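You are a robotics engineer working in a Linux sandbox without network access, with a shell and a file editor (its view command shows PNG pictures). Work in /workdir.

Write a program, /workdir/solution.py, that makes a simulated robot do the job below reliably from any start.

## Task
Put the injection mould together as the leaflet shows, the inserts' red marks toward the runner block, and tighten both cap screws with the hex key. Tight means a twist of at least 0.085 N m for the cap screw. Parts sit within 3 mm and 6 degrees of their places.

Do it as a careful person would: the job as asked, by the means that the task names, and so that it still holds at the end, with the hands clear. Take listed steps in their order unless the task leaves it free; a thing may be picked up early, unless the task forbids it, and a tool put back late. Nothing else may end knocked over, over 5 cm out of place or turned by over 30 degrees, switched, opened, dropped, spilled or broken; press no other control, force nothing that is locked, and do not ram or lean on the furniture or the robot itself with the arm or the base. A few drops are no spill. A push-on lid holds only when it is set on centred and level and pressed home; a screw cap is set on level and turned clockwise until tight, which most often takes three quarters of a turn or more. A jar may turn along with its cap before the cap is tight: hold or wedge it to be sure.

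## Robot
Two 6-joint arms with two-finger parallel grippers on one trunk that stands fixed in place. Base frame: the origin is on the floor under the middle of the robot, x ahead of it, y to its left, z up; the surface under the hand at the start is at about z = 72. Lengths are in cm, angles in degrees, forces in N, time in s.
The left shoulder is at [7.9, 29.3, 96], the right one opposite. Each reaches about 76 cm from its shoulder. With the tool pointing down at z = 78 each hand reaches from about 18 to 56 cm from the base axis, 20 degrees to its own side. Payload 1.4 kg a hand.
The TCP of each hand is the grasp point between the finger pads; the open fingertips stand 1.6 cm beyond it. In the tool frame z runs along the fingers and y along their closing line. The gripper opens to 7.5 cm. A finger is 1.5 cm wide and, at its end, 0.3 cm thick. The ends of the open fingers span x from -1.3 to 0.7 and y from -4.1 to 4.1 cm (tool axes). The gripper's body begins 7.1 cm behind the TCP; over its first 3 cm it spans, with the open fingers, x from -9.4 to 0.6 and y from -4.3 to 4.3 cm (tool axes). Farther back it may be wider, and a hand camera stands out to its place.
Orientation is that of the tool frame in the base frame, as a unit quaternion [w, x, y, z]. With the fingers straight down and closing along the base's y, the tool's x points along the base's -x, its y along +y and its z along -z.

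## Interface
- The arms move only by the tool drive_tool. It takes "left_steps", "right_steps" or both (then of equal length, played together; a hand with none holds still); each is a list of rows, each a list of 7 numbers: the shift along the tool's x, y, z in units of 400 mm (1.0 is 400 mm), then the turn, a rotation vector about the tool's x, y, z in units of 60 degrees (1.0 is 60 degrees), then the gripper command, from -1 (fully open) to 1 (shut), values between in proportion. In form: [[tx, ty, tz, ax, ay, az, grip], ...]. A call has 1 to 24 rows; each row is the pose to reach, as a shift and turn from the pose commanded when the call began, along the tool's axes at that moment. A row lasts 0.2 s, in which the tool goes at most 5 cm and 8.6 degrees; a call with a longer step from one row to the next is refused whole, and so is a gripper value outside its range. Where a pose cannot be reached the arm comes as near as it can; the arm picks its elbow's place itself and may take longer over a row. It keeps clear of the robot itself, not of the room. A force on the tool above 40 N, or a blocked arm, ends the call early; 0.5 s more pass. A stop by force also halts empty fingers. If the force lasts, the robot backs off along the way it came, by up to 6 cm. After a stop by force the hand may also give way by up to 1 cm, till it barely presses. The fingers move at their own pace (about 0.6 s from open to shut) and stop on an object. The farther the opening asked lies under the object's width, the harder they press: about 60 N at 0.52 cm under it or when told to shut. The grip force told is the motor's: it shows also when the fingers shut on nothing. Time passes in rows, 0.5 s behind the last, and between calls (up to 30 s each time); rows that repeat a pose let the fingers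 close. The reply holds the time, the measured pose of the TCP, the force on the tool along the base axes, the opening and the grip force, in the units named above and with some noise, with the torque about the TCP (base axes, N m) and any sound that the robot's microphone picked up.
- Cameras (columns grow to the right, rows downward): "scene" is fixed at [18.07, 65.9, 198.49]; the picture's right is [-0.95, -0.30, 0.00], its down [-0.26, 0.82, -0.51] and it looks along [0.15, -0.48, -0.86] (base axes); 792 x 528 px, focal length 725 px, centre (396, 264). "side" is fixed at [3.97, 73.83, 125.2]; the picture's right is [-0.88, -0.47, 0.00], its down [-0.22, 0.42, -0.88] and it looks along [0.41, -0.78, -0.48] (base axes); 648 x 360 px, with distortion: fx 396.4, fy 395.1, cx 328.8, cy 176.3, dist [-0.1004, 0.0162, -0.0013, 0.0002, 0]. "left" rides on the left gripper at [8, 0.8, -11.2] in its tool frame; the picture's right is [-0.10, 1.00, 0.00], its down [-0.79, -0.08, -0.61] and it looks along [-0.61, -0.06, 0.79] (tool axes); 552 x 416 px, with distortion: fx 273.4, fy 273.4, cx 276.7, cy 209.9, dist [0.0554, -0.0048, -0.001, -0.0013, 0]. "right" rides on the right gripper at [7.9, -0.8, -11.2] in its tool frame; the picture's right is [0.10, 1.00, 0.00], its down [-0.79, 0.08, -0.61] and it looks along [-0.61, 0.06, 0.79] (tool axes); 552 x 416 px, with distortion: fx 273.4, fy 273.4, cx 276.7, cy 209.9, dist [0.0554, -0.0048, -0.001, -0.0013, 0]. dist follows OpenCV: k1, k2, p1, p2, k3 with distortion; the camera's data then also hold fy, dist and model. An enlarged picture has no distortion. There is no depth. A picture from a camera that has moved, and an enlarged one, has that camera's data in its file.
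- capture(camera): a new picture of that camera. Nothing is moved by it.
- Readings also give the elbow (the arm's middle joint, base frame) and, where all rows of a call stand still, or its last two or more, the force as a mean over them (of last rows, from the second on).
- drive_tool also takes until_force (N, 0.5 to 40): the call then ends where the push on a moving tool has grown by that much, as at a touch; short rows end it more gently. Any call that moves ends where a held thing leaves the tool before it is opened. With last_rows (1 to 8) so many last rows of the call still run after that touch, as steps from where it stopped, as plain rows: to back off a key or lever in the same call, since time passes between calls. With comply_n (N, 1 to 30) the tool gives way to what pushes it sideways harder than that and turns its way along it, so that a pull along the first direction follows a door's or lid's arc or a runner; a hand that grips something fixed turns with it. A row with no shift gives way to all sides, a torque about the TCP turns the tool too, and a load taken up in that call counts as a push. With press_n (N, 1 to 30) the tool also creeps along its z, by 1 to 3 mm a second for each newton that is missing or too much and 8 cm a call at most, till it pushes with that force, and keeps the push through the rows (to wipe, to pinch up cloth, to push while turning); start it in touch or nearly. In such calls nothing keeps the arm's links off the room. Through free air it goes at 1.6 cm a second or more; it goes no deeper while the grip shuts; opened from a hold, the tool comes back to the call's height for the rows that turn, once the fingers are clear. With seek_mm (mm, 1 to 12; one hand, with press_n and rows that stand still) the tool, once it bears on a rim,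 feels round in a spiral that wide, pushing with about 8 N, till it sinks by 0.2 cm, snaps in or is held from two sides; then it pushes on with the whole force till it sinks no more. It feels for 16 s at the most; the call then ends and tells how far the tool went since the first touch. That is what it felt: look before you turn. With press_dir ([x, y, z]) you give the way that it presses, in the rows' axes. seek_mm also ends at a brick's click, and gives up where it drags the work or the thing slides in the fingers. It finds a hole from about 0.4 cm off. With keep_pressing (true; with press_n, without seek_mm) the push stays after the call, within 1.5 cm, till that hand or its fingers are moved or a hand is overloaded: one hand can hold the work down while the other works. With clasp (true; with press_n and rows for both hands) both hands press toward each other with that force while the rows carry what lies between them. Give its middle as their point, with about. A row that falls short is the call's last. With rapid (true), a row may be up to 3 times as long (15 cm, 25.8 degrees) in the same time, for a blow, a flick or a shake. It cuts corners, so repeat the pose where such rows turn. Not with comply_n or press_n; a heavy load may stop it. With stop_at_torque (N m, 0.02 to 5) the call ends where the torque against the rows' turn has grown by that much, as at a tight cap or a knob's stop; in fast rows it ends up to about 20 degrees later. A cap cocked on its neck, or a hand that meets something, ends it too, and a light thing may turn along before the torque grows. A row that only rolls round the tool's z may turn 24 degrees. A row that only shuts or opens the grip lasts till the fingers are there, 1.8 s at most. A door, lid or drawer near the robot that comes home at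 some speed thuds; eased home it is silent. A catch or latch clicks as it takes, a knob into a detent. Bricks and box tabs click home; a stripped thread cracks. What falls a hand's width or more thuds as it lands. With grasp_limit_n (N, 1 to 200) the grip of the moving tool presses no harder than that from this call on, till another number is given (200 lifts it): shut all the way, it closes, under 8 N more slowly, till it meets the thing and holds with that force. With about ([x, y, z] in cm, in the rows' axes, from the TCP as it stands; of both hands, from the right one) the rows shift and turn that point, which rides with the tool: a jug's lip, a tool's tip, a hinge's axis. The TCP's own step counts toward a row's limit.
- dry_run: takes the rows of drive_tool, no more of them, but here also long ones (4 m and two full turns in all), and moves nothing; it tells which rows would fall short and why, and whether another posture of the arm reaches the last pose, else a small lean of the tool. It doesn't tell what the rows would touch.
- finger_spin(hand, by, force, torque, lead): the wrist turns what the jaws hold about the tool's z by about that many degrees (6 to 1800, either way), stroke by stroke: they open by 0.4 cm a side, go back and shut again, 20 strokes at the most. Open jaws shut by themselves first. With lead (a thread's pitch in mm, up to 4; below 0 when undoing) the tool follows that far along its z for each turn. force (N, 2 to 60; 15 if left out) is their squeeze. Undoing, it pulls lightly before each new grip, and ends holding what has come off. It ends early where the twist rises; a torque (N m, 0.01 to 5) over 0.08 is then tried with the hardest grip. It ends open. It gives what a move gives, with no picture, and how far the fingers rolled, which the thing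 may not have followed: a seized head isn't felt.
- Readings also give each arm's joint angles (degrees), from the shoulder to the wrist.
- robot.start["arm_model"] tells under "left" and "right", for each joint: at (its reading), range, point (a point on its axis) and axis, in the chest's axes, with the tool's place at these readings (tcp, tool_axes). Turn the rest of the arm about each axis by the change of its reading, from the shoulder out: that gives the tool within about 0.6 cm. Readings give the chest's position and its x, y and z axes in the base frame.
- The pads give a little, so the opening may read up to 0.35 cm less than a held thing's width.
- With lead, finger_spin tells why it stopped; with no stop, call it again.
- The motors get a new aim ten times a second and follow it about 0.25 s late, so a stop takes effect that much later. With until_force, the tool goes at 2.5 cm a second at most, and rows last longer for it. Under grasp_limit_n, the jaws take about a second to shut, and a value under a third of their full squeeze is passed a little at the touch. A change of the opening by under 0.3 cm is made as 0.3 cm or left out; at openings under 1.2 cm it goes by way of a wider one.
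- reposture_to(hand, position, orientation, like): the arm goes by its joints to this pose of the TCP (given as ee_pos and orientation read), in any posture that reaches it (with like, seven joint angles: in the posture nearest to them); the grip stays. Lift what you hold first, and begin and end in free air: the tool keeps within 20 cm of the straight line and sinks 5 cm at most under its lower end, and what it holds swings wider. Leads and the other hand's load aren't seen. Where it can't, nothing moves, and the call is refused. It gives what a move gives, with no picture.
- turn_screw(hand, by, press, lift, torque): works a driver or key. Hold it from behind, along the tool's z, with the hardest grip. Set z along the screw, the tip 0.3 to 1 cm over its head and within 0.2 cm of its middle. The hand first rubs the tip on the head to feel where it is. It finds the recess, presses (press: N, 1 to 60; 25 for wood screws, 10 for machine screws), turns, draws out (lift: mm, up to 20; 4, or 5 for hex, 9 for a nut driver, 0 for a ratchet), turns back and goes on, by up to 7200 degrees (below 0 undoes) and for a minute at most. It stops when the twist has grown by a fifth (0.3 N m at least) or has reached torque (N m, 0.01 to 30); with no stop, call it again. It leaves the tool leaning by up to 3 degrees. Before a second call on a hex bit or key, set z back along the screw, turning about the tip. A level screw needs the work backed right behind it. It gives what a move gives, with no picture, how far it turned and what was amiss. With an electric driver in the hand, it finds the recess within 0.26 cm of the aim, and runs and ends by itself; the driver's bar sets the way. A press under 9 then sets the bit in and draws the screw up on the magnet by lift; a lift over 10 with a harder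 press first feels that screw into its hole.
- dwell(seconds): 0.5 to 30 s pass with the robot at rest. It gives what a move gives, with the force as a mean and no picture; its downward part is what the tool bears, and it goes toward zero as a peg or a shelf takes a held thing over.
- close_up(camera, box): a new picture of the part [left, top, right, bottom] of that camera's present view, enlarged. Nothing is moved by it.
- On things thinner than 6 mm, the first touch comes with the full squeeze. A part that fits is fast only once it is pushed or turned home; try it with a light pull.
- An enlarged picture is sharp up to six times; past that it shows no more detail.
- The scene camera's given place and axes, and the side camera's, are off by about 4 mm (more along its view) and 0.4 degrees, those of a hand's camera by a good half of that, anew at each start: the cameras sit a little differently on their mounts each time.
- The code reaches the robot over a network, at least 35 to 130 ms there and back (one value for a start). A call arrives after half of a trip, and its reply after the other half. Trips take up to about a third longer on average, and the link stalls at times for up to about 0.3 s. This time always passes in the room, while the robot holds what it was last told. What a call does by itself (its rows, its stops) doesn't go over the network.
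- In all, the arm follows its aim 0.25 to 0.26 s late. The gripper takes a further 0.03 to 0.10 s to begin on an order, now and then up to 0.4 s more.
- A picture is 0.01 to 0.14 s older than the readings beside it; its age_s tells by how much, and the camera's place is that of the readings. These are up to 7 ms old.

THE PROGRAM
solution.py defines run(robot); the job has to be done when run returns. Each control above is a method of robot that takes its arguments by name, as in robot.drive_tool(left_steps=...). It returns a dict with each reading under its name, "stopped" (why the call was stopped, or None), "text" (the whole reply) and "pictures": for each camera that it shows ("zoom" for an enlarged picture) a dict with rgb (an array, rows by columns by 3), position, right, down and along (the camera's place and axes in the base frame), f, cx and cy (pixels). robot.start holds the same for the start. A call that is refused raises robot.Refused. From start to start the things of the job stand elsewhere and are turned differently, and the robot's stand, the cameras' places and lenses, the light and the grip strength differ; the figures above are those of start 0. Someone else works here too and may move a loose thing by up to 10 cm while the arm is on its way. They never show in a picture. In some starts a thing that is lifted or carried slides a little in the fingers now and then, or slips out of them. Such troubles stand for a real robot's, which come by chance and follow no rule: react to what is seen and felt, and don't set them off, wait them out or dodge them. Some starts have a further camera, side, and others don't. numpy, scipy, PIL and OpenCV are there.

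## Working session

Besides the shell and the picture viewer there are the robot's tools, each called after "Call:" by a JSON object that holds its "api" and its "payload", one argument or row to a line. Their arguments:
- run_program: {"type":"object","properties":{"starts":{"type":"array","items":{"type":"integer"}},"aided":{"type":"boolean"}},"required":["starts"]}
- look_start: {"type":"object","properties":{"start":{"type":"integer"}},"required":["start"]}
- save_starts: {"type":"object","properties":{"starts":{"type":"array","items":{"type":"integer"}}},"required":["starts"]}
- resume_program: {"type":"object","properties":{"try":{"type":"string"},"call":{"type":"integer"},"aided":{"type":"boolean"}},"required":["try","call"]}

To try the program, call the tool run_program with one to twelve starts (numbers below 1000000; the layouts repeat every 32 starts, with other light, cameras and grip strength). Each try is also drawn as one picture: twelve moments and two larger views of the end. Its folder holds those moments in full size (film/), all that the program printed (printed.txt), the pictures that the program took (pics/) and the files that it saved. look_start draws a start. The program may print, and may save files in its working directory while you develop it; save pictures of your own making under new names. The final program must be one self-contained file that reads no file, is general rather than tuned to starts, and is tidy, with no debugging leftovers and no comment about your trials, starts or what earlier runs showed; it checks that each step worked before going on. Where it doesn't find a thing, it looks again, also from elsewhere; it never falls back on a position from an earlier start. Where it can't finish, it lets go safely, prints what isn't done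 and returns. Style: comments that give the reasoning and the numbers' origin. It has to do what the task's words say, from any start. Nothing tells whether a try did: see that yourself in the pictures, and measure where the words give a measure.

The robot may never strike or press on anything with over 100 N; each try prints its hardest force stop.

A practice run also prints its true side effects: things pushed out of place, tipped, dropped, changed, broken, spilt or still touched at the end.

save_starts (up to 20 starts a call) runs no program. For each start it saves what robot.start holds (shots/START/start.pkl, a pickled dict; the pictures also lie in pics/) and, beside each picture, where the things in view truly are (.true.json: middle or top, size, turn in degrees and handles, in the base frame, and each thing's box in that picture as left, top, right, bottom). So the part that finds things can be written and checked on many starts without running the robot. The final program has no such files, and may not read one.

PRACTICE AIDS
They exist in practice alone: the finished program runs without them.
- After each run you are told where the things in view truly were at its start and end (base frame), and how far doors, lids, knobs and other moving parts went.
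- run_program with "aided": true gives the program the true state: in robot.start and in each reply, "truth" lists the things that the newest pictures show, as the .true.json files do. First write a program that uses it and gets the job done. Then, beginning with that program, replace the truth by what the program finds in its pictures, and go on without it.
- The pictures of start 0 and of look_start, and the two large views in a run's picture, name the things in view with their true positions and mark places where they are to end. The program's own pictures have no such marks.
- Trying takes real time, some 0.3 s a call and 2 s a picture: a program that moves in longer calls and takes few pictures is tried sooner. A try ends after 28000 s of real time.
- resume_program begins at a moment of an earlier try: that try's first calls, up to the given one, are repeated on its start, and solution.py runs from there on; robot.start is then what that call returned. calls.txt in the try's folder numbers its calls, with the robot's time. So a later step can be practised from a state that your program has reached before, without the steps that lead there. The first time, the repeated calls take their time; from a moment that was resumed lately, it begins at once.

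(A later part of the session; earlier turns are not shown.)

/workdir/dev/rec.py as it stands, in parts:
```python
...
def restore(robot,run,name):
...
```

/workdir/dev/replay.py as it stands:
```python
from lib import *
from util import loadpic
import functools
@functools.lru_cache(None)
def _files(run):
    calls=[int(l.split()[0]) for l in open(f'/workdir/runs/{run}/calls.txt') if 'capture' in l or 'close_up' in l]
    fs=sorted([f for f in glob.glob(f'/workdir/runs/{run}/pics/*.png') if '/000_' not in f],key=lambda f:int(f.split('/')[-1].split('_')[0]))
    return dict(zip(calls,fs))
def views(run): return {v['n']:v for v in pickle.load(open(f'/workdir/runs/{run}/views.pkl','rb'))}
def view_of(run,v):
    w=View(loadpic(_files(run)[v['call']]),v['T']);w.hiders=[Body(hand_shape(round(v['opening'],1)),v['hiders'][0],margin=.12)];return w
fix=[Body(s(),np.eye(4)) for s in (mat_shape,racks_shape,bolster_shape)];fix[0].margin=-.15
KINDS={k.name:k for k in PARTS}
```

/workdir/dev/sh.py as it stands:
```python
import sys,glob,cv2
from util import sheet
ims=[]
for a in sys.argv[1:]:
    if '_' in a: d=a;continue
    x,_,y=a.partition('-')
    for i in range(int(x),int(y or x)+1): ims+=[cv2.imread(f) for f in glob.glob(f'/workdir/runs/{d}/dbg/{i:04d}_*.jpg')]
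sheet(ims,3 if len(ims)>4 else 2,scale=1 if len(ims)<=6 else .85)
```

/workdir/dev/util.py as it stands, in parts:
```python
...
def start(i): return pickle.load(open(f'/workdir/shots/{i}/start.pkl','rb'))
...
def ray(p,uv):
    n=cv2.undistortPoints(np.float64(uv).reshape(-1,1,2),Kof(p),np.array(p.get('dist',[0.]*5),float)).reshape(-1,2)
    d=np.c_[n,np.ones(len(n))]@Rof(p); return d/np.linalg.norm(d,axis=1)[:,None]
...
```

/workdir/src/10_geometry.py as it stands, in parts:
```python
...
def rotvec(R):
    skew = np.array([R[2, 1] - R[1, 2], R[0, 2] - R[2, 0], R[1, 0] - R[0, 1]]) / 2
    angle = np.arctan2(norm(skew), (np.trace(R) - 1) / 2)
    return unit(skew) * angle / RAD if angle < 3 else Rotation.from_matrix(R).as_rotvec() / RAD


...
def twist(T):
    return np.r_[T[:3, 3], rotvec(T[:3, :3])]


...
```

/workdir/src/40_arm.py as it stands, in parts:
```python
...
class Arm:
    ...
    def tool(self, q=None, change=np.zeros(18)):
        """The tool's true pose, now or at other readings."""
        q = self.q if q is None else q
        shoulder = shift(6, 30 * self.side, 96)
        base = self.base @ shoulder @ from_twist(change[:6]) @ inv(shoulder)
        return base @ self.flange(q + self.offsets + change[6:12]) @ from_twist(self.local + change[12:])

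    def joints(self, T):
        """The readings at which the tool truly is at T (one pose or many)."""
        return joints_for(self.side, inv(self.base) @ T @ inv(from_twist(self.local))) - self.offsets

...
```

View /tmp/b.png

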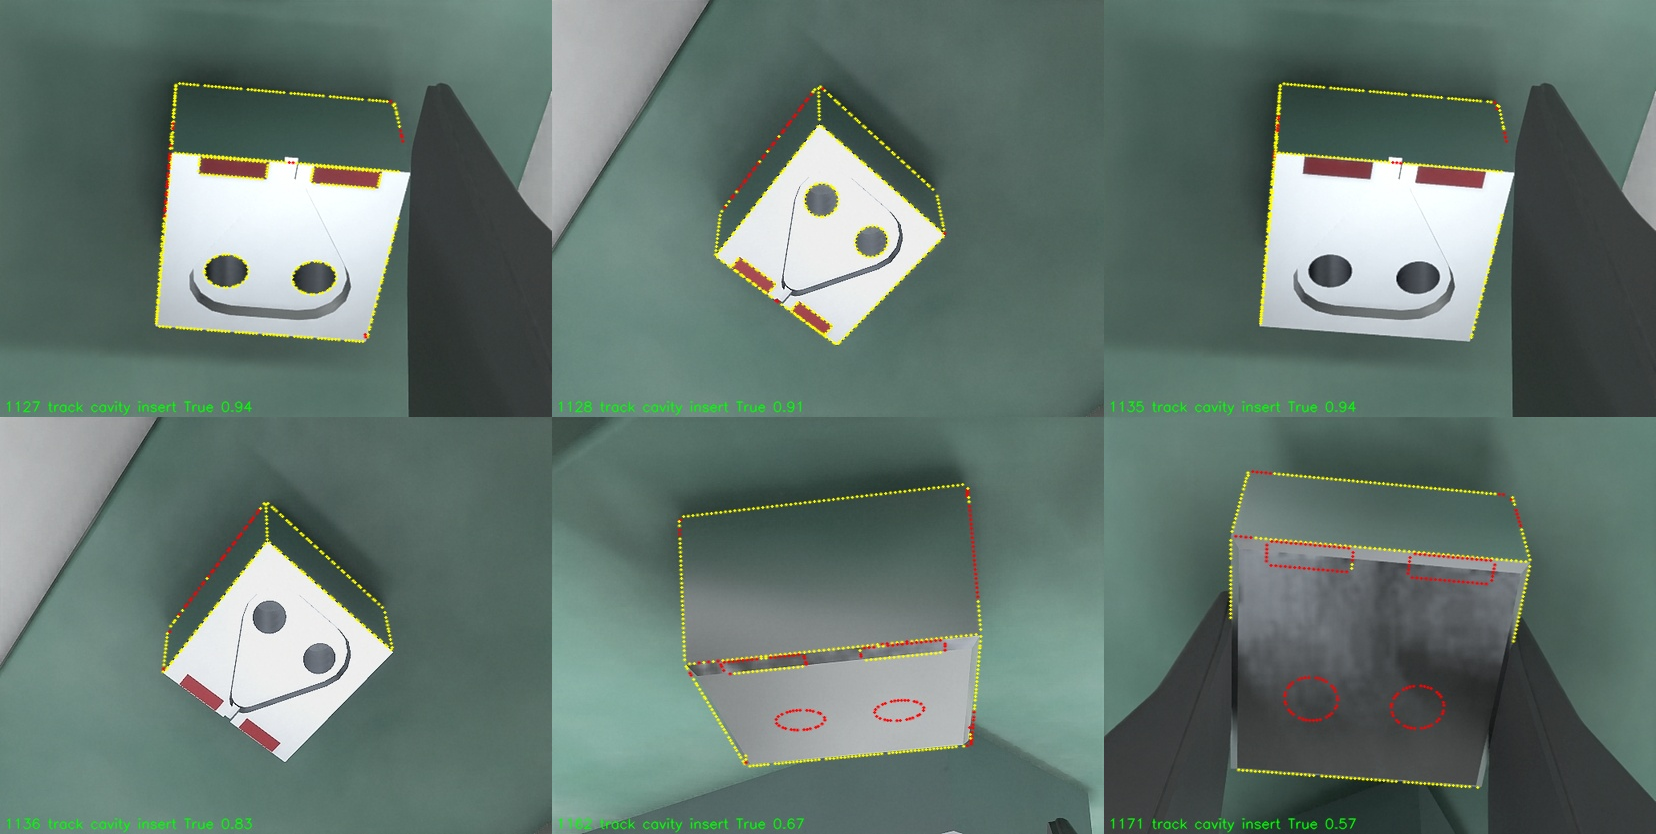

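View /tmp/a.png

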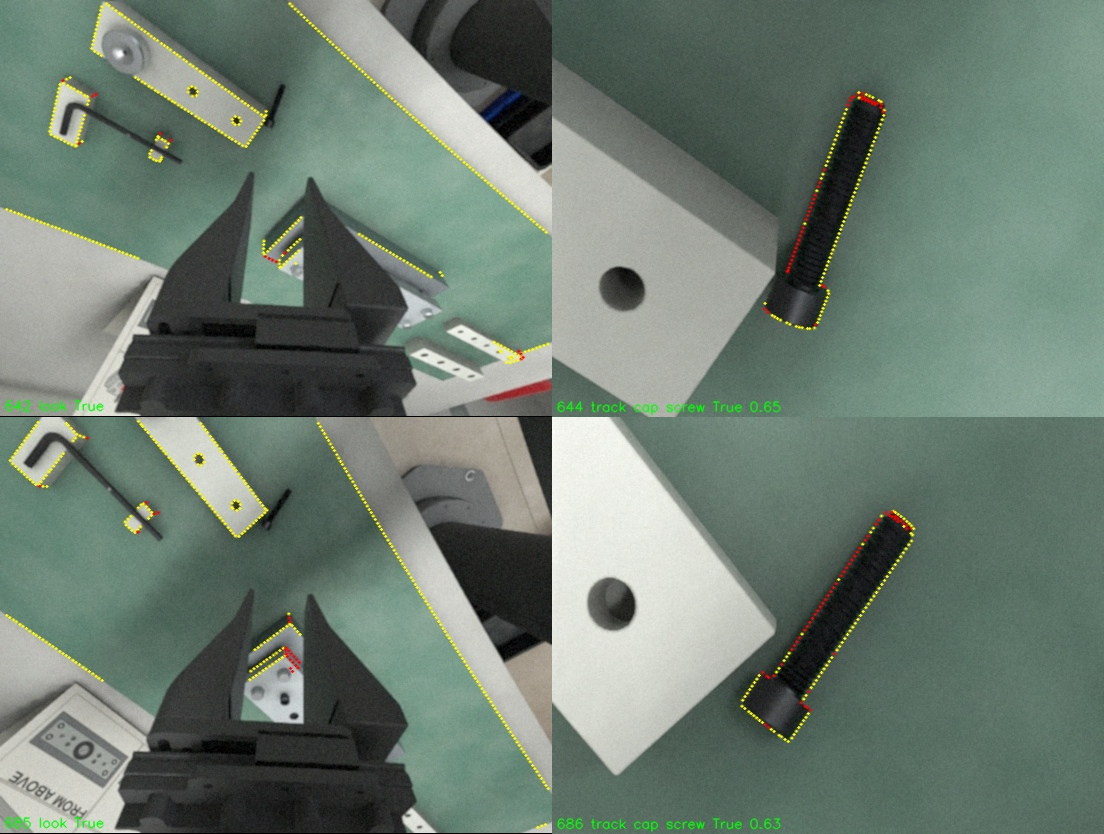

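```bash
cd /workdir; grep -n "=== STEP\|PRINT\|second_look\|PLAN" runs/040_start18/log.txt | sed 's/np.float64//g' | cut -c1-230| head -70
```

```text
1:=== STEP 0 looking the table over t 0 call 0 cpu 0
629:> second_look runner block
651:> second_look mould plate
687:=== STEP 1 fitting a brass sprue pin t 319.2 call 184 cpu 44
688:PLAN brass sprue pin [ 2.02 25.05  2.1 ] [('right', 0, 0, (2.6, 2.6), array([0. , 0. , 0.5]), '')]
753:=== STEP 2 fitting a runner block t 375.8 call 239 cpu 46
754:PLAN runner block [-18.    15.75   0.3 ] [('left', 19, 15, ((6.0), (6.0)), array([-10. ,  32.8,   1.1]), ''), ('left', 15, 45, ((6.0), (6.0)), array([-10.,  34.,   0.]), ''), ('right', 36, 0, ((4.000000000000001), (4.000000000
778:PRINT the runner block didn't stay as it was laid
881:> second_look runner block
904:PLAN runner block [-10.36  34.46   1.1 ] [('left', 15, 45, ((6.0), (6.0)), array([-10.,  34.,   0.]), ''), ('right', 36, 0, ((4.000000000000001), (4.000000000000001)), array([0. , 0. , 1.6]), '')]
930:PLAN runner block [-10.2   33.96   1.06] [('left', 12, 0, ((6.0), (6.0)), array([-5., 17.,  0.]), ''), ('right', 36, 0, ((4.000000000000001), (4.000000000000001)), array([0. , 0. , 1.6]), '')]
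954:PLAN runner block [-5.11 17.14  1.17] [('right', 36, 1, ((4.000000000000001), (4.000000000000001)), array([0. , 0. , 1.6]), '')]
1077:=== STEP 3 fitting a cavity insert t 610.8 call 439 cpu 65
1078:PLAN cavity insert [-8.8 24.7  1.2] [('right', 12, 0, ((6.0), (6.0)), array([ 0. , -3.6,  1.6]), '')]
1079:PLAN cavity insert [11.92 16.6   1.2 ] [('right', 59, 15, ((6.000000000000001), (6.000000000000001)), array([-11.,  13.,   0.]), ''), ('right', 60, 0, ((6.000000000000001), (6.000000000000001)), array([ 0. , -3.6,  1.6]), '')
1085:PRINT the cavity insert isn't where it was
1174:> second_look cavity insert
1228:PLAN cavity insert [-5.9  32.17  1.2 ] [('left', 50, 30, ((6.000000000000001), (6.000000000000001)), array([-9. , 36.2,  2.1]), ''), ('left', 57, 45, ((6.000000000000001), (6.000000000000001)), array([-5., 17.,  0.]), ''), ('
1229:PLAN cavity insert [11.92 16.6   1.2 ] [('right', 59, 15, ((6.000000000000001), (6.000000000000001)), array([-6., 24.,  0.]), ''), ('right', 60, 0, ((6.000000000000001), (6.000000000000001)), array([ 0. , -3.6,  1.6]), '')]
1254:PLAN cavity insert [-5.9  32.17  1.2 ] [('left', 69, 45, ((6.000000000000001), (6.000000000000001)), array([-8.6 , 34.96,  2.1 ]), ''), ('left', 9, 45, ((5.4), (6.0)), array([-11.,  13.,   0.]), ''), ('right', 60, 0, ((6.0000
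1255:PLAN cavity insert [-6.07 23.71  1.19] [('right', 60, 0, ((6.000000000000001), (6.000000000000001)), array([ 0. , -3.6,  1.6]), '')]
1309:=== STEP 4 fitting a cavity insert t 723.5 call 534 cpu 77
1310:PLAN cavity insert [-5.9  32.17  1.2 ] [('left', 50, 30, ((6.000000000000001), (6.000000000000001)), array([-9. , 36.2,  2.1]), ''), ('left', 57, 45, ((6.000000000000001), (6.000000000000001)), array([-11.,  13.,   0.]), ''),
1341:PLAN cavity insert [-8.88 35.05  2.14] [('left', 57, 45, ((6.000000000000001), (6.000000000000001)), array([-11.,  13.,   0.]), ''), ('right', 12, 0, ((6.0), (6.0)), array([0. , 3.6, 1.6]), '')]
1349:PRINT the cavity insert isn't where it was
1378:> second_look cavity insert
1405:PLAN cavity insert [-8.87 34.97  2.1 ] [('left', 9, 45, ((6.0), (6.0)), array([-5., 17.,  0.]), ''), ('right', 12, 0, ((6.0), (6.0)), array([0. , 3.6, 1.6]), '')]
1433:PLAN cavity insert [-5.38 17.14  1.27] [('right', 12, 0, ((6.0), (6.0)), array([0. , 3.6, 1.6]), '')]
1478:=== STEP 5 fitting a core pin t 874.3 call 649 cpu 87
1479:PLAN core pin [-10.5   19.96   1.2 ] [('right', 0, 0, (2.6, 2.6), array([ 0.85, -4.3 ,  2.6 ]), '')]
1480:PLAN core pin [12.78 24.37  1.2 ] [('left', 3, 15, (2.6, 2.6), array([-10.,  27.,   0.]), ''), ('right', 0, 0, (2.6, 2.6), array([ 0.85, -4.3 ,  2.6 ]), '')]
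1481:PLAN core pin [ 1.64 21.01  0.4 ] [('right', 6, 50, (2.6, 2.6), array([ 2., 17.,  0.]), ''), ('right', 0, 0, (2.6, 2.6), array([ 0.85, -4.3 ,  2.6 ]), '')]
1482:PLAN core pin [ 6.55 26.75  1.2 ] [('right', 0, 0, (2.0, 2.6), array([ 0.85, -4.3 ,  2.6 ]), '')]
1544:=== STEP 6 fitting a core pin t 920.9 call 694 cpu 92
1545:PLAN core pin [12.78 24.37  1.2 ] [('left', 3, 15, (2.6, 2.6), array([-11.,  11.,   0.]), ''), ('right', 0, 0, (2.6, 2.6), array([0.85, 4.3 , 2.6 ]), '')]
1546:PLAN core pin [ 1.64 21.01  0.4 ] [('right', 6, 50, (2.6, 2.6), array([-11.,  11.,   0.]), ''), ('right', 0, 0, (2.6, 2.6), array([0.85, 4.3 , 2.6 ]), '')]
1547:PLAN core pin [ 6.55 26.75  1.2 ] [('right', 0, 0, (2.0, 2.6), array([0.85, 4.3 , 2.6 ]), '')]
1622:PRINT the core pin isn't in its place
1633:=== STEP 7 fitting a core pin t 1001.7 call 763 cpu 97
1634:PLAN core pin [12.78 24.37  1.2 ] [('left', 3, 15, (2.6, 2.6), array([-10.,  25.,   0.]), ''), ('right', 3, 15, (2.6, 2.6), array([-0.85, -4.3 ,  2.6 ]), '')]
1635:PLAN core pin [ 1.64 21.01  0.4 ] [('right', 7, 42, (2.6, 2.0), array([-0.85, -4.3 ,  2.6 ]), '')]
1701:=== STEP 8 fitting a core pin t 1071.5 call 816 cpu 101
1702:PLAN core pin [12.78 24.37  1.2 ] [('right', 2, 25, (1.5, 2.6), array([-0.85,  4.3 ,  2.6 ]), '')]
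1720:PRINT the core pin isn't where it was
2537:> second_look core pin
2826:PRINT no core pin is to be found
2828:PRINT Not done: fitting a core pin; fitting a guide pillar; fitting a guide pillar; fitting a guide pillar; fitting a guide pillar; fitting a mould plate; fitting a cap screw; fitting a cap screw; running the cap screws down;
```

```bash
cd /workdir; sed -n '765,780p;1330,1350p;1420,1478p;1702,1730p' runs/040_start18/log.txt | grep -v "jerk" | cut -c1-170; sed -n 2530,2560p runs/040_start18/log.txt | cut -c1-170
```

```text
  track #507 runner block True 0.69/330 [-0.03 -0.03 -0.02 -0.1   1.03  0.21]
    follow 5 [ 0.09 -4.63 -0.71  5.36  0.01 -0.09] err [-0.01  0.05 -0.03  0.09 -0.02 -0.  ] tip [-0.03  0.02 -0.01]
  track #508 runner block True 0.73/277 [-0.19  0.   -0.   -0.14  0.84  0.27]
  track #509 runner block True 0.76/283 [ 0.28 -0.01  0.08  0.19 -0.02 -0.98]
> lay_down
    follow 24 [   6.98  -13.41   21.49   -6.1    25.76 -102.69] err [-0.13  0.42  0.11 -0.31 -0.34  0.79] tip [-0.22 -0.06 -0.29]
  look #510 left t=409.1 ok=True 286/301 [ 0.09  0.15 -0.01 -0.12 -0.23  0.  ]
  track #511 runner block True 0.77/277 [-0.09 -0.01  0.01 -0.26  0.69  0.39]
    follow 6 [-0.34  5.04  0.58 -5.45  0.49 -0.11] err [ 0.02 -0.26  0.5  -0.45 -0.2  -0.29] tip [-0.08  0.04 -0.05]
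  look #512 left t=411.6 ok=True 241/241 [ 0.1   0.02  0.    0.12 -0.11 -0.11]
    follow 5 [ 0.1  -5.55 -0.92  6.45  0.02 -0.09] err [ 0.1  -0.09  0.07 -0.06 -0.01 -0.01] tip [0.03 0.04 0.02]
  look #513 left t=416.9 ok=True 290/297 [-0.05  0.06 -0.03 -0.    0.15  0.13]
  track #514 runner block True 0.51/325 [ 0.07  0.07 -0.03  0.31 -1.27 -0.29]
PRINT the runner block didn't stay as it was laid
> recover runner block
    follow 5 [ 0.09 -4.86 -1.99  6.84  0.02 -0.09] err [-0.01  0.01 -0.18  0.15  0.06 -0.01] tip [ 0.05 -0.03  0.06]
    follow 5 [ 0.05 -4.47 -0.06  4.55  0.02 -0.04] err [-0.06 -0.22 -0.14 -0.05 -0.03 -0.05] tip [ 0.12 -0.09  0.13]
  track #806 cavity insert True 1.00/165 [-0.03  0.01 -0.03  0.01 -0.44 -0.19]
> lay_down
    follow 26 [  18.55  -34.14   67.    -61.34  -43.94 -115.54] err [-0.    0.57  0.08 -0.1   1.33  0.64] tip [-0.23  0.28 -0.53]
  look #807 left t=760.5 ok=True 360/406 [ 0.35 -0.17 -0.08  0.09  0.35 -0.26]
  track #808 cavity insert True 0.97/164 [-0.03  0.   -0.    0.06  0.14 -0.22]
    follow 5 [-0.65  6.58  0.24 -8.6  -1.07  0.44] err [-0.1  -0.09 -0.19 -0.37  0.58  0.66] tip [ 0.24  0.07 -0.05]
  look #809 left t=762.8 ok=True 283/365 [-0.11  0.2   0.18 -0.07 -0.15 -0.06]
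    follow 5 [ 0.04 -8.62 -0.36  9.05 -0.   -0.09] err [ 0.17 -0.1   0.03 -0.26 -0.   -0.01] tip [0.14 0.07 0.04]
  look #810 left t=768.4 ok=True 314/357 [ 0.02 -0.14 -0.13  0.23 -0.06  0.1 ]
  track #811 cavity insert True 0.89/245 [ 0.03  0.12 -0.15  0.52  0.27 -0.22]
PLAN cavity insert [-8.88 35.05  2.14] [('left', 57, 45, (np.float64(6.000000000000001), np.float64(6.000000000000001)), array([-11.,  13.,   0.]), ''), ('right', 12, 0, 
> take cavity insert
    follow 31 [-48.94  35.42 -57.32  62.57  85.19  55.41] err [ 0.13 -0.32 -0.51  0.1   0.11 -0.12] tip [ 0.28 -0.19  0.23]
  look #812 left t=778.6 ok=True 304/309 [-0.21  0.13  0.04 -0.4  -0.18 -0.26]
  track #813 cavity insert True 0.57/413 [ 0.08 -0.08  0.03 -0.45  0.86  1.64]
    follow 2 [-0.36 -0.15  2.46 -2.76  0.34  0.36] err [0.05 0.06 0.24 0.15 0.05 0.24] tip [-0.11  0.17  0.01]
  track #814 cavity insert False 0.49/416 [0. 0. 0. 0. 0. 0.]
  track #815 cavity insert False 0.50/416 [0. 0. 0. 0. 0. 0.]
PRINT the cavity insert isn't where it was
> recover cavity insert
    follow 5 [ 0.03 -8.83  0.84  8.03  0.   -0.04] err [-0.08  0.14  0.15  0.17  0.09  0.04] tip [-0.2  -0.03 -0.09]
  track #853 cavity insert True 0.63/389 [ 0.01 -0.   -0.02 -0.13  0.11  0.4 ]
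  track #854 cavity insert True 0.63/385 [ 0.01 -0.   -0.02 -0.13  0.12  0.42]
> lay_down
    follow 21 [-64.     1.3  -24.45  -8.55  82.01 -34.01] err [ 0.02 -0.47  0.31 -0.21 -0.4   0.2 ] tip [-0.07 -0.09  0.17]
  look #855 left t=820.1 ok=True 510/568 [ 0.16  0.14  0.03 -0.16  0.12  0.15]
  track #856 cavity insert True 0.63/389 [ 0.07 -0.01 -0.04 -0.18 -0.    0.28]
  track #857 cavity insert True 0.58/388 [-0.16  0.01  0.   -0.16 -1.19  0.42]
    follow 6 [-0.13  5.63  0.14 -5.37  0.42  0.1 ] err [ 0.05 -0.22  0.2  -0.17 -0.12  0.01] tip [-0.    0.    0.08]
  look #858 left t=822.6 ok=True 407/493 [ 0.02 -0.09 -0.04 -0.01  0.14  0.05]
    follow 5 [ 0.08 -5.73 -0.86  6.54 -0.04 -0.09] err [-0.01 -0.02  0.01 -0.12 -0.04 -0.02] tip [ 0.01 -0.04  0.02]
  look #859 left t=827.6 ok=True 514/568 [-0.05  0.11  0.05 -0.01 -0.19 -0.15]
  track #860 cavity insert True 0.66/447 [-0.19 -0.    0.07  0.03 -0.32 -0.06]
PLAN cavity insert [-5.38 17.14  1.27] [('right', 12, 0, (np.float64(6.0), np.float64(6.0)), array([0. , 3.6, 1.6]), '')]
> take cavity insert
    follow 26 [ 84.67 -37.52   0.16  57.58 -36.41 -52.19] err [-0.42 -0.29 -0.11  0.38  0.29  0.2 ] tip [-0.06 -0.13  0.16]
    follow 19 [ 67.42  45.54 -21.06 -25.76  -0.15 -42.77] err [ 0.02 -0.5   0.22 -0.43  0.07  0.06] tip [0.11 0.14 0.22]
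  look #861 right t=840.6 ok=True 332/344 [-0.1   0.06  0.06 -0.04  0.32 -0.46]
  track #862 cavity insert True 0.51/442 [ 0.11  0.    0.   -0.02  0.27 -0.17]
    follow 4 [-0.12  2.64  1.14 -3.06 -0.15 -0.6 ] err [ 0.06 -0.44  0.77 -0.43 -0.07  0.21] tip [-0.16 -0.14  0.  ]
  track #863 cavity insert True 0.57/476 [-0.02 -0.09 -0.01 -0.11  0.35  0.07]
    follow 3 [-0.14  2.25 -0.06 -1.99  0.05 -0.06] err [ 0.08  0.09  0.09 -0.11 -0.04 -0.04] tip [-0.07 -0.   -0.09]
  track #864 cavity insert True 0.61/476 [ 0.07  0.04 -0.01 -0.1   0.27 -0.16]
  track #865 cavity insert True 0.63/476 [-0.   -0.   -0.02  0.03  0.42  0.12]
  track #866 cavity insert True 0.62/476 [ 0.02  0.   -0.01 -0.1   0.31 -0.07]
    follow 5 [ 0.02 -4.17 -1.84  6.02  0.   -0.02] err [-0.09  0.38  0.05 -0.31  0.11  0.02] tip [ 0.01 -0.02 -0.26]
  track #867 cavity insert True 0.56/403 [-0.06  0.01 -0.02  0.24  0.03 -0.1 ]
  track #868 cavity insert True 0.56/403 [-0.06  0.01 -0.03  0.29  0.05 -0.07]
    follow 24 [-11.92 -11.46  15.2   -4.29   0.44 101.95] err [ 0.02  0.22 -0.05  0.27  0.06  0.15] tip [-0.12 -0.05 -0.1 ]
  look #869 right t=858.0 ok=True 381/429 [-0.01  0.04  0.08 -0.06 -0.22  0.21]
> seat
  look  right t=858.0 ok=True 344/411 [-0.    0.01  0.01 -0.03 -0.02 -0.02]
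  track #870 cavity insert True 0.70/277 [-0.06  0.   -0.02  0.15 -0.18 -0.1 ]
  track #871 cavity insert True 0.70/277 [-0.05  0.01 -0.04  0.22 -0.16 -0.05]
> line_up
    follow 3 [ 0.12  2.29 -0.34 -2.16 -0.43 -0.1 ] err [-0.05 -0.02  0.19 -0.22  0.12  0.09] tip [-0.03 -0.02 -0.07]
  look  right t=859.9 ok=True 432/479 [ 0.03 -0.04 -0.01 -0.44 -0.1  -0.04]
  track #872 cavity insert True 0.70/278 [-0.06  0.01 -0.02  0.22 -0.07 -0.11]
  track #873 cavity insert True 0.71/278 [-0.06  0.01 -0.03  0.28 -0.08 -0.08]
< line_up [0.3  3.73 3.33] [0.12 0.54] 90.1 [0.3, -0.6, -4.2] t 859.9
> try_rim
< try_rim [-0.17  3.52  1.63] [-0.43  2.02] 90.2 [1.2, 1.7, -0.4] t 867.0
  look  right t=867.0 ok=True 487/556 [-0.07 -0.14 -0.13  0.22 -0.04 -0.12]
  track #874 cavity insert True 0.65/223 [-0.06 -0.   -0.02  0.03 -0.14 -0.14]
  track #875 cavity insert True 0.64/224 [-0.07 -0.   -0.01 -0.02 -0.03 -0.2 ]
> press_down
< press_down [0.13 3.72 1.76] [ 0.47 -0.47] 90.3 [3.4, 0.6, -3.7] t 870.0
  look  right t=870.0 ok=True 484/557 [ 0.13  0.14  0.13 -0.4   0.02  0.22]
  track #876 cavity insert True 0.64/221 [-0.07 -0.   -0.01  0.03  0.04 -0.15]
  track #877 cavity insert True 0.63/221 [-0.08  0.01  0.    0.18  0.13 -0.05]
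< seat [-0.01  3.59  1.63] [ 0.28 -0.06] 90.0 [3.4, 0.6, -3.7] t 870.0
    follow 5 [ 0.04 -4.62 -2.32  6.94 -0.   -0.04] err [-0.07  0.22  0.12 -0.54  0.09  0.04] tip [ 0.09  0.03 -0.18]
  look #878 right t=874.3 ok=True 395/440 [-0.   -0.05 -0.07  0.74  0.25  0.05]
  look  right t=874.3 ok=True 299/366 [-0.01  0.   -0.01 -0.08  0.05 -0.06]
  track #879 cavity insert True 0.59/376 [ 0.    0.02  0.    0.25 -0.39  0.02]
CHECKPOINT 4 call 649
=== STEP 5 fitting a core pin t 874.3 call 649 cpu 87
PLAN core pin [12.78 24.37  1.2 ] [('right', 2, 25, (1.5, 2.6), array([-0.85,  4.3 ,  2.6 ]), '')]
> take core pin
    follow 32 [  49.09   47.29 -105.48   64.64  -25.55    0.25] err [-0.12 -0.1  -0.81  0.68  0.05  0.06] tip [ 0.19 -0.02  0.46]
  look #957 right t=1081.9 ok=True 282/282 [-0.37 -1.06  0.02  0.47  0.07  0.3 ]
  track #958 core pin True 0.95/88 [ 0.03 -0.1  -0.01 -0.3   0.03  0.01]
    follow 5 [ 0.23  5.84 -6.55  0.71 -0.15 -0.08] err [ 0.02 -0.61  0.45 -0.52 -0.35  0.18] tip [0.18 0.03 0.3 ]
  track #959 core pin True 0.97/117 [-0.07  0.5  -0.   -0.34  0.01 -0.02]
  track #960 core pin True 0.97/118 [ 0.07 -0.05 -0.   -0.32  0.06  0.  ]
  track #961 core pin True 0.89/106 [ 0.02  0.01  0.   -0.17  0.1   0.  ]
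    follow 2 [-0.06  1.88 -5.27  3.85  0.4  -0.1 ] err [ 0.02 -1.33 -0.61 -0.76 -0.1   0.1 ] tip [0.82 0.41 1.54]
  track #962 core pin False 0.03/29 [0. 0. 0. 0. 0. 0.]
  track #963 core pin False 0.86/7 [0. 0. 0. 0. 0. 0.]
  look #964 right t=1088.0 ok=False 23/270 [ 0.33  0.71 -0.01 -0.2   0.15 -0.11]
    follow 5 [-0.24 -3.04  9.81 -3.87 -0.12  0.15] err [ 0.11 -0.32 -0.87 -1.16 -0.18 -0.16] tip [0.78 0.47 0.74]
  track #965 core pin False 0.00/2 [0. 0. 0. 0. 0. 0.]
  track #966 core pin False 0.04/26 [0. 0. 0. 0. 0. 0.]
PRINT the core pin isn't where it was
> recover core pin
    follow 5 [ 0.03 -2.6  -2.86  5.45 -0.   -0.03] err [ 0.06  0.42  1.48 -0.13 -0.    0.03] tip [-0.65 -0.26 -1.11]
  look #967 right t=1093.3 ok=True 283/284 [-0.34 -0.8   0.15  0.23 -0.12  0.18]
  track #968 core pin False 0.43/117 [0. 0. 0. 0. 0. 0.]
  track #969 core pin False 0.37/112 [0. 0. 0. 0. 0. 0.]
  track #970 core pin False 0.25/93 [0. 0. 0. 0. 0. 0.]
  track #971 core pin False 0.22/110 [0. 0. 0. 0. 0. 0.]
  track #972 core pin False 0.21/163 [0. 0. 0. 0. 0. 0.]
  track #973 core pin False 0.19/85 [0. 0. 0. 0. 0. 0.]
> search
  look #1527 left t=2115.3 ok=True 363/375 [-0.14 -0.01  0.1  -0.07  0.45  0.13]
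  track #1528 core pin True 0.69/85 [-0.04  0.12 -0.03 -2.27  0.86  0.  ]
  track #1529 core pin True 0.71/85 [-0.01  0.   -0.   -0.02  0.85 -0.  ]
    certainty core pin 0.71 match 0.71 [12.33 23.27  0.41]
  track #1530 core pin False 0.22/51 [0. 0. 0. 0. 0. 0.]
  track #1531 core pin True 0.51/49 [-0.05  0.06 -0.02 -1.42 -0.15 -0.  ]
  track #1532 core pin False 0.44/50 [0. 0. 0. 0. 0. 0.]
> second_look core pin
    follow 26 [ 37.09 -43.73  42.3    5.92   3.    16.1 ] err [-0.19  0.8  -0.21  0.49  0.21  0.2 ] tip [-0.1  -0.08 -0.2 ]
    follow 18 [ 62.    48.49 -43.58 -30.58   3.16   7.64] err [ 0.04 -1.    0.79 -0.62  0.01  0.07] tip [-0.01  0.03  0.48]
  look #1533 right t=2127.9 ok=True 318/324 [ 0.22 -0.09 -0.   -0.04  0.23  0.03]
  track #1534 core pin True 0.74/85 [-0.   -0.    0.    0.02 -0.01  0.  ]
    certainty core pin 0.74 match 0.74 [11.92 24.1   1.3 ]
  track #1535 core pin False 0.10/138 [0. 0. 0. 0. 0. 0.]
  track #1536 core pin False 0.08/72 [0. 0. 0. 0. 0. 0.]
  track #1537 core pin False 0.06/166 [0. 0. 0. 0. 0. 0.]
  track #1538 core pin False 0.27/56 [0. 0. 0. 0. 0. 0.]
  track #1539 core pin False 0.18/120 [0. 0. 0. 0. 0. 0.]
  track #1540 core pin False 0.08/76 [0. 0. 0. 0. 0. 0.]
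  track #1541 core pin False 0.20/118 [0. 0. 0. 0. 0. 0.]
  track #1542 core pin False 0.05/79 [0. 0. 0. 0. 0. 0.]
  track #1543 core pin False 0.10/116 [0. 0. 0. 0. 0. 0.]
  track #1544 core pin False 0.01/67 [0. 0. 0. 0. 0. 0.]
  track #1545 core pin False 0.22/97 [0. 0. 0. 0. 0. 0.]
    follow 9 [ -5.29  13.59 -24.51  21.99  17.15  48.35] err [ 0.03  0.11  0.14  0.25 -0.33 -0.36] tip [-0.15 -0.15 -0.19]
  look #1546 right t=2131.4 ok=True 259/267 [ 0.2   0.56  0.24 -0.32  0.1   0.07]
  track #1547 core pin True 0.75/84 [-0.   -0.    0.    0.01 -0.    0.  ]
    certainty core pin 0.75 match 0.75 [11.96 24.02  1.21]
  track #1548 core pin False 0.14/148 [0. 0. 0. 0. 0. 0.]
  track #1549 core pin False 0.11/65 [0. 0. 0. 0. 0. 0.]
  track #1550 core pin False 0.27/127 [0. 0. 0. 0. 0. 0.]
```

```bash
cd /workdir; ./p dev/sh.py 040_start18 514 879 957 958 959 961 964 967 1528; sed -n 1085,1130p runs/040_start18/log.txt | grep "certainty" | head -20;  sed -n 1174,1228p runs/040_start18/log.txt | grep "certainty" | head -20
```

```text
    certainty cavity insert 0.42 match 0.55 [-20.81  23.22   1.35]
    certainty cavity insert 0.48 match 0.57 [-19.82  23.82   1.31]
    certainty cavity insert 0.53 match 0.55 [-21.03  23.3    1.35]
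    certainty cavity insert 0.46 match 0.53 [-22.24  24.68   0.42]
    certainty cavity insert 0.64 match 0.80 [-5.9  32.23  1.21]
    certainty cavity insert 0.64 match 0.82 [-5.9  32.23  1.21]
    certainty cavity insert 0.00 match 0.74 [-5.91 32.16  1.2 ]
    certainty cavity insert 0.64 match 0.83 [-5.9  32.24  1.21]
    certainty cavity insert 0.00 match 0.91 [-5.9  32.15  1.25]
    certainty cavity insert 0.83 match 0.83 [-5.92 32.17  1.29]
    certainty cavity insert 0.00 match 0.71 [-5.9  32.16  1.22]
    certainty cavity insert 0.00 match 0.62 [-5.9  32.15  1.24]
    certainty cavity insert 0.00 match 0.60 [-5.91 32.32  0.95]
    certainty cavity insert 0.00 match 0.62 [-5.84 32.08  1.06]
    certainty cavity insert 0.91 match 0.91 [-5.89 32.1   1.33]
    certainty cavity insert 0.35 match 0.63 [-5.91 32.14  1.31]
    certainty cavity insert 0.00 match 0.69 [-5.9  32.16  1.22]
    certainty cavity insert 0.00 match 0.58 [-5.9  32.15  1.23]
    certainty cavity insert 0.90 match 0.90 [-5.89 32.1   1.33]
    certainty cavity insert 0.35 match 0.70 [-5.91 32.14  1.31]
    certainty cavity insert 0.00 match 0.91 [-5.9  32.15  1.25]
    certainty cavity insert 0.78 match 0.78 [-5.9  32.17  1.26]
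    certainty cavity insert 0.00 match 0.71 [-5.9  32.16  1.23]
    certainty cavity insert 0.00 match 0.58 [-5.88 32.16  1.24]
    certainty cavity insert 0.00 match 0.68 [-5.9  32.16  1.23]
    certainty cavity insert 0.00 match 0.56 [-5.89 32.16  1.24]
    certainty cavity insert 0.88 match 0.88 [-5.9  32.17  1.34]
    certainty cavity insert 0.74 match 0.74 [-5.88 32.18  1.34]
```

View /tmp/a.png

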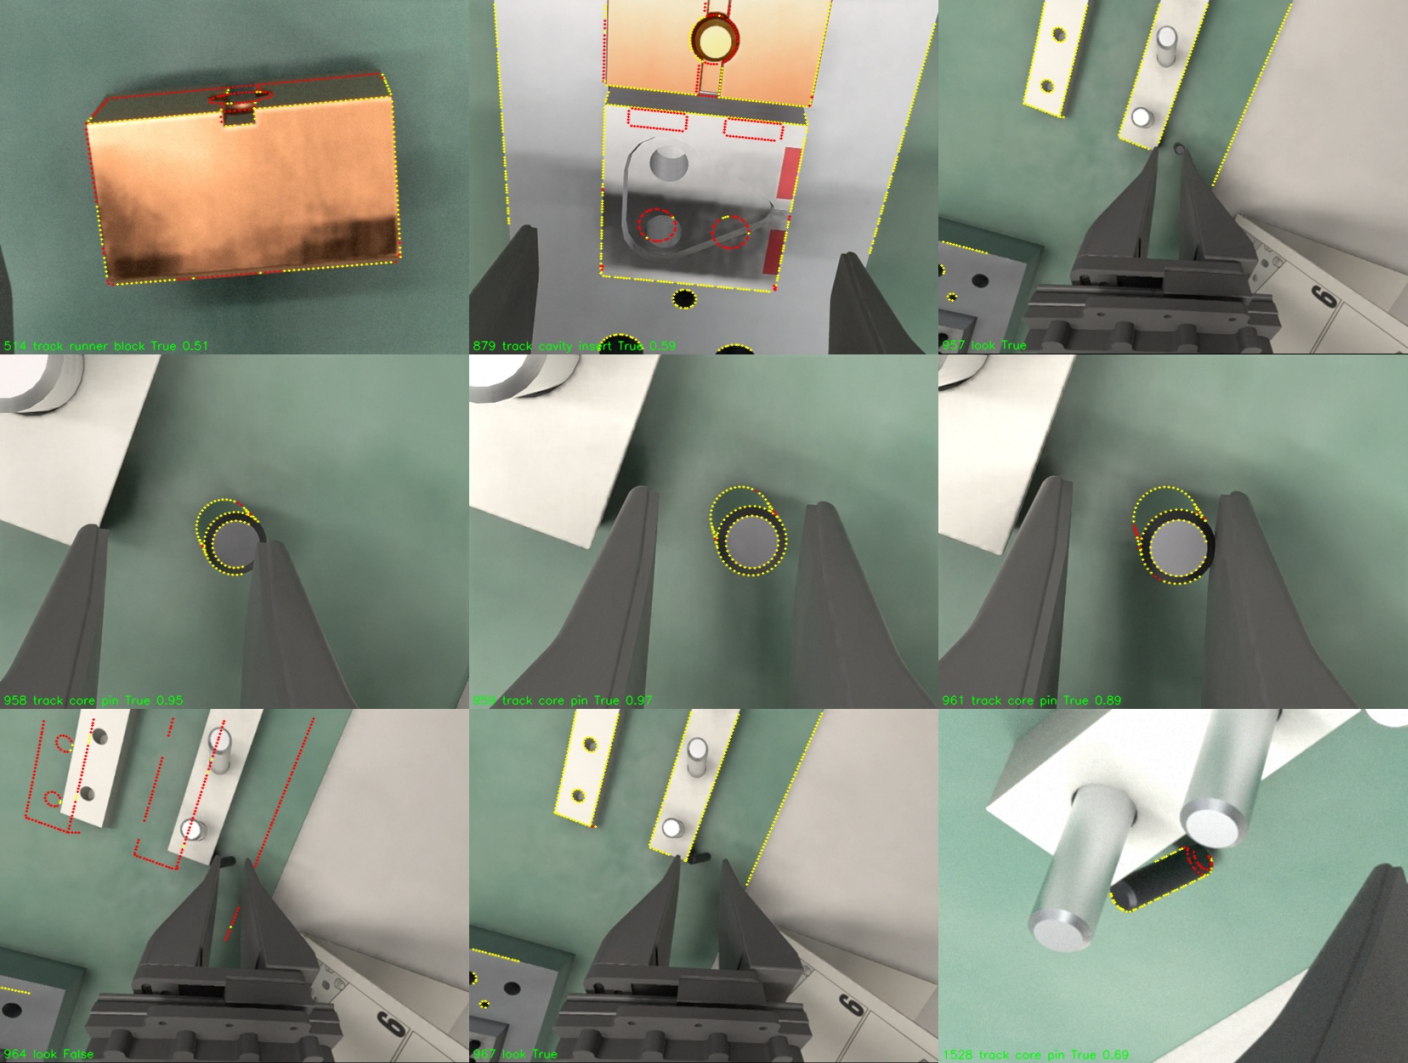

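```bash
cd /workdir; sed -n '1702,1722p' runs/040_start18/log.txt | cut -c1-170; ./p - <<'E'
import sys; sys.path.insert(0,'/workdir/dev')
import rec
from lib import *
from replay import *
np.set_printoptions(precision=2,suppress=True,linewidth=200)
class R: start=start(0); Refused=Exception
r=R(); r.start=dict(start(0)); r.start.setdefault('time',0)
run='040_start18'
b=rec.restore(r,run,'7'); arm=b.arms[1]
V=views(run)
for n in (958,959,960,961):
    v=V[n]; tool=v['T']@inv(arm.mount); 
    print(n, 'pin top in tool', at(inv(tool)@v['P'],[0,0,2.6]), 'tool',tool[:3,3], v['opening'], 'pin',v['P'][:3,3], rotvec(v['P'][:3,:3]), arm.joints(tool))
print(twist(arm.mount))
E
```

```text
PLAN core pin [12.78 24.37  1.2 ] [('right', 2, 25, (1.5, 2.6), array([-0.85,  4.3 ,  2.6 ]), '')]
> take core pin
    follow 32 [  49.09   47.29 -105.48   64.64  -25.55    0.25] err [-0.12 -0.1  -0.81  0.68  0.05  0.06] tip [ 0.19 -0.02  0.46]
  look #957 right t=1081.9 ok=True 282/282 [-0.37 -1.06  0.02  0.47  0.07  0.3 ]
  track #958 core pin True 0.95/88 [ 0.03 -0.1  -0.01 -0.3   0.03  0.01]
    follow 5 [ 0.23  5.84 -6.55  0.71 -0.15 -0.08] err [ 0.02 -0.61  0.45 -0.52 -0.35  0.18] tip [0.18 0.03 0.3 ]
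  track #959 core pin True 0.97/117 [-0.07  0.5  -0.   -0.34  0.01 -0.02]
    jerk [-0.79  0.   -0.  ] -> [-0.05  0.16  0.8  -1.28 -0.    0.  ]
  track #960 core pin True 0.97/118 [ 0.07 -0.05 -0.   -0.32  0.06  0.  ]
    jerk [-0.45  0.   -0.  ] -> [-0.01  0.37  0.77 -0.72 -0.   -0.  ]
  track #961 core pin True 0.89/106 [ 0.02  0.01  0.   -0.17  0.1   0.  ]
    follow 2 [-0.06  1.88 -5.27  3.85  0.4  -0.1 ] err [ 0.02 -1.33 -0.61 -0.76 -0.1   0.1 ] tip [0.82 0.41 1.54]
  track #962 core pin False 0.03/29 [0. 0. 0. 0. 0. 0.]
  track #963 core pin False 0.86/7 [0. 0. 0. 0. 0. 0.]
  look #964 right t=1088.0 ok=False 23/270 [ 0.33  0.71 -0.01 -0.2   0.15 -0.11]
    follow 5 [-0.24 -3.04  9.81 -3.87 -0.12  0.15] err [ 0.11 -0.32 -0.87 -1.16 -0.18 -0.16] tip [0.78 0.47 0.74]
  track #965 core pin False 0.00/2 [0. 0. 0. 0. 0. 0.]
  track #966 core pin False 0.04/26 [0. 0. 0. 0. 0. 0.]
PRINT the core pin isn't where it was
> recover core pin
    follow 5 [ 0.03 -2.6  -2.86  5.45 -0.   -0.03] err [ 0.06  0.42  1.48 -0.13 -0.    0.03] tip [-0.65 -0.26 -1.11]
PRINT 958 pin top in tool [-1.11  0.8   4.32] tool [12.19 23.31  6.87] 1.55 pin [12.7  24.32 -0.11] [ -0.24   0.22 -74.14] [  26.52   66.45   51.07   50.21   24.78 -102.11]
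PRINT 959 pin top in tool [-0.5   0.3   2.42] tool [13.02 23.9   4.9 ] 1.55 pin [13.16 24.52 -0.1 ] [ -0.28   0.22 -74.15] [  26.77   71.1    46.24   49.7    24.29 -102.01]
PRINT 960 pin top in tool [-0.34  0.16  1.97] tool [13.11 23.89  4.42] 1.55 pin [13.13 24.44 -0.1 ] [ -0.24   0.25 -74.15] [  26.72   71.38   46.83   48.51   24.29 -102.01]
PRINT 961 pin top in tool [-0.03  0.39  1.36] tool [12.94 23.8   3.75] 1.55 pin [13.16 24.43 -0.09] [ -0.08   0.2  -74.15] [  26.71   71.85   47.42   47.87   24.29 -102.01]
PRINT [  7.94  -0.58 -11.11 -30.53 -27.67  81.14]
```

```bash
cd /workdir; cat dev/sh.py; grep "track.*runner block True" runs/040_start18/log.txt runs/040_start15/log.txt | awk '{print $1,$3,$7}' | sed 's/runs.040_//; s/.log.txt://' | tr '\n' ';' | cut -c1-3000; ./p - <<'E'
import cv2,glob,numpy as np
ims=[cv2.imread(glob.glob(f'/workdir/runs/040_start18/dbg/{n:04d}_*')[0]) for n in (507,514)]
cv2.imwrite('/tmp/a.png',np.hstack([cv2.resize(i,None,fx=1.7,fy=1.7,interpolation=cv2.INTER_CUBIC) for i in ims]))
E
```

```text
import sys,glob,cv2
from util import sheet
ims=[]
for a in sys.argv[1:]:
    if '_' in a: d=a;continue
    x,_,y=a.partition('-')
    for i in range(int(x),int(y or x)+1): ims+=[cv2.imread(f) for f in glob.glob(f'/workdir/runs/{d}/dbg/{i:04d}_*.jpg')]
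sheet(ims,3 if len(ims)>4 else 2,scale=1 if len(ims)<=6 else .85)
start18 #71 0.77/377;start18 #72 0.70/371;start18 #73 0.84/244;start18 #74 0.68/263;start18 #75 0.53/403;start18 #76 0.57/402;start18 #77 0.86/248;start18 #78 0.68/262;start18 #79 0.51/377;start18 #80 0.70/372;start18 #135 0.62/275;start18 #136 0.55/286;start18 #137 0.57/192;start18 #421 0.86/264;start18 #422 0.76/339;start18 #423 0.68/378;start18 #424 0.66/395;start18 #425 0.76/280;start18 #426 0.77/280;start18 #427 0.61/240;start18 #429 0.51/309;start18 #430 0.55/373;start18 #431 0.68/300;start18 #432 0.74/292;start18 #433 0.52/333;start18 #434 0.61/356;start18 #435 0.63/345;start18 #436 0.62/367;start18 #437 0.87/332;start18 #438 0.87/332;start18 #439 0.68/373;start18 #440 0.66/385;start18 #441 0.75/236;start18 #442 0.77/275;start18 #443 0.62/248;start18 #445 0.54/337;start18 #446 0.63/350;start18 #447 0.73/288;start18 #448 0.73/289;start18 #450 0.66/287;start18 #451 0.62/362;start18 #453 0.83/334;start18 #454 0.87/215;start18 #455 0.77/275;start18 #456 0.69/288;start18 #457 0.68/220;start18 #458 0.52/248;start18 #504 0.81/257;start18 #505 0.78/263;start18 #506 0.68/330;start18 #507 0.69/330;start18 #508 0.73/277;start18 #509 0.76/283;start18 #511 0.77/277;start18 #514 0.51/325;start18 #516 0.79/251;start18 #517 0.51/318;start18 #518 0.65/291;start18 #519 0.54/292;start18 #520 0.83/239;start18 #521 0.76/245;start18 #522 0.63/158;start18 #523 0.54/193;start18 #524 0.73/245;start18 #525 0.62/256;start18 #526 0.60/158;start18 #527 0.54/193;start18 #531 0.82/255;start18 #532 0.77/259;start18 #533 0.81/242;start18 #534 0.80/245;start18 #535 0.67/292;start18 #536 0.51/355;start18 #537 0.76/245;start18 #538 0.63/261;start18 #539 0.59/170;start18 #541 0.65/238;start18 #546 0.79/226;start18 #547 0.70/316;start18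 #548 0.75/216;start18 #549 0.67/312;start18 #550 0.84/246;start18 #551 0.82/229;start18 #552 0.67/261;start18 #553 0.62/347;start18 #554 0.57/287;start18 #555 0.56/288;start18 #557 0.65/182;start18 #558 0.65/210;start18 #561 0.58/196;start18 #565 0.52/223;start18 #569 0.58/133;start18 #574 0.79/272;start18 #575 0.82/324;start18 #576 0.75/233;start18 #577 0.68/319;start18 #578 0.91/232;start18 #579 0.91/255;start18 #580 0.64/357;start18 #581 0.64/357;start18 #583 0.51/246;start18 #585 0.55/190;start18 #589 0.87/255;start18 #590 0.73/348;start18 #591 0.81/325;start18 #592 0.59/255;start18 #593 0.67/322;start18 #594 0.77/252;start18 #595 0.63/358;start18 #596 0.68/355;start18 #602 0.86/371;start18 #603 0.75/364;start18 #604 0.76/368;start18 #605 0.72/355;start18 #606 0.74/358;start18 #607 0.72/306;start18 #608 0.70/304;start18 #610 0.72/304;start18 #611 0.74/304;start18 #614 0.80/351;start18 #616 0.85/376;start18 #617 0.84/382;start18 #618 0.84/381;start18 #619 0.84/382;start18 #620 0.77/382;start18 #621 0.80/326;start18 #623 0.80/326;start18 #626 0.82/379;start18 #628 0.96/313;start18 #629 0.96/344;start18 #630 0.96/342;start18 #631 0.96/341;start18 #632 0.96/339;start18 #633 0.94/339;start18 #634 0.91/343;start18 #635 0.95/343;start18 #636 0.95/
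```

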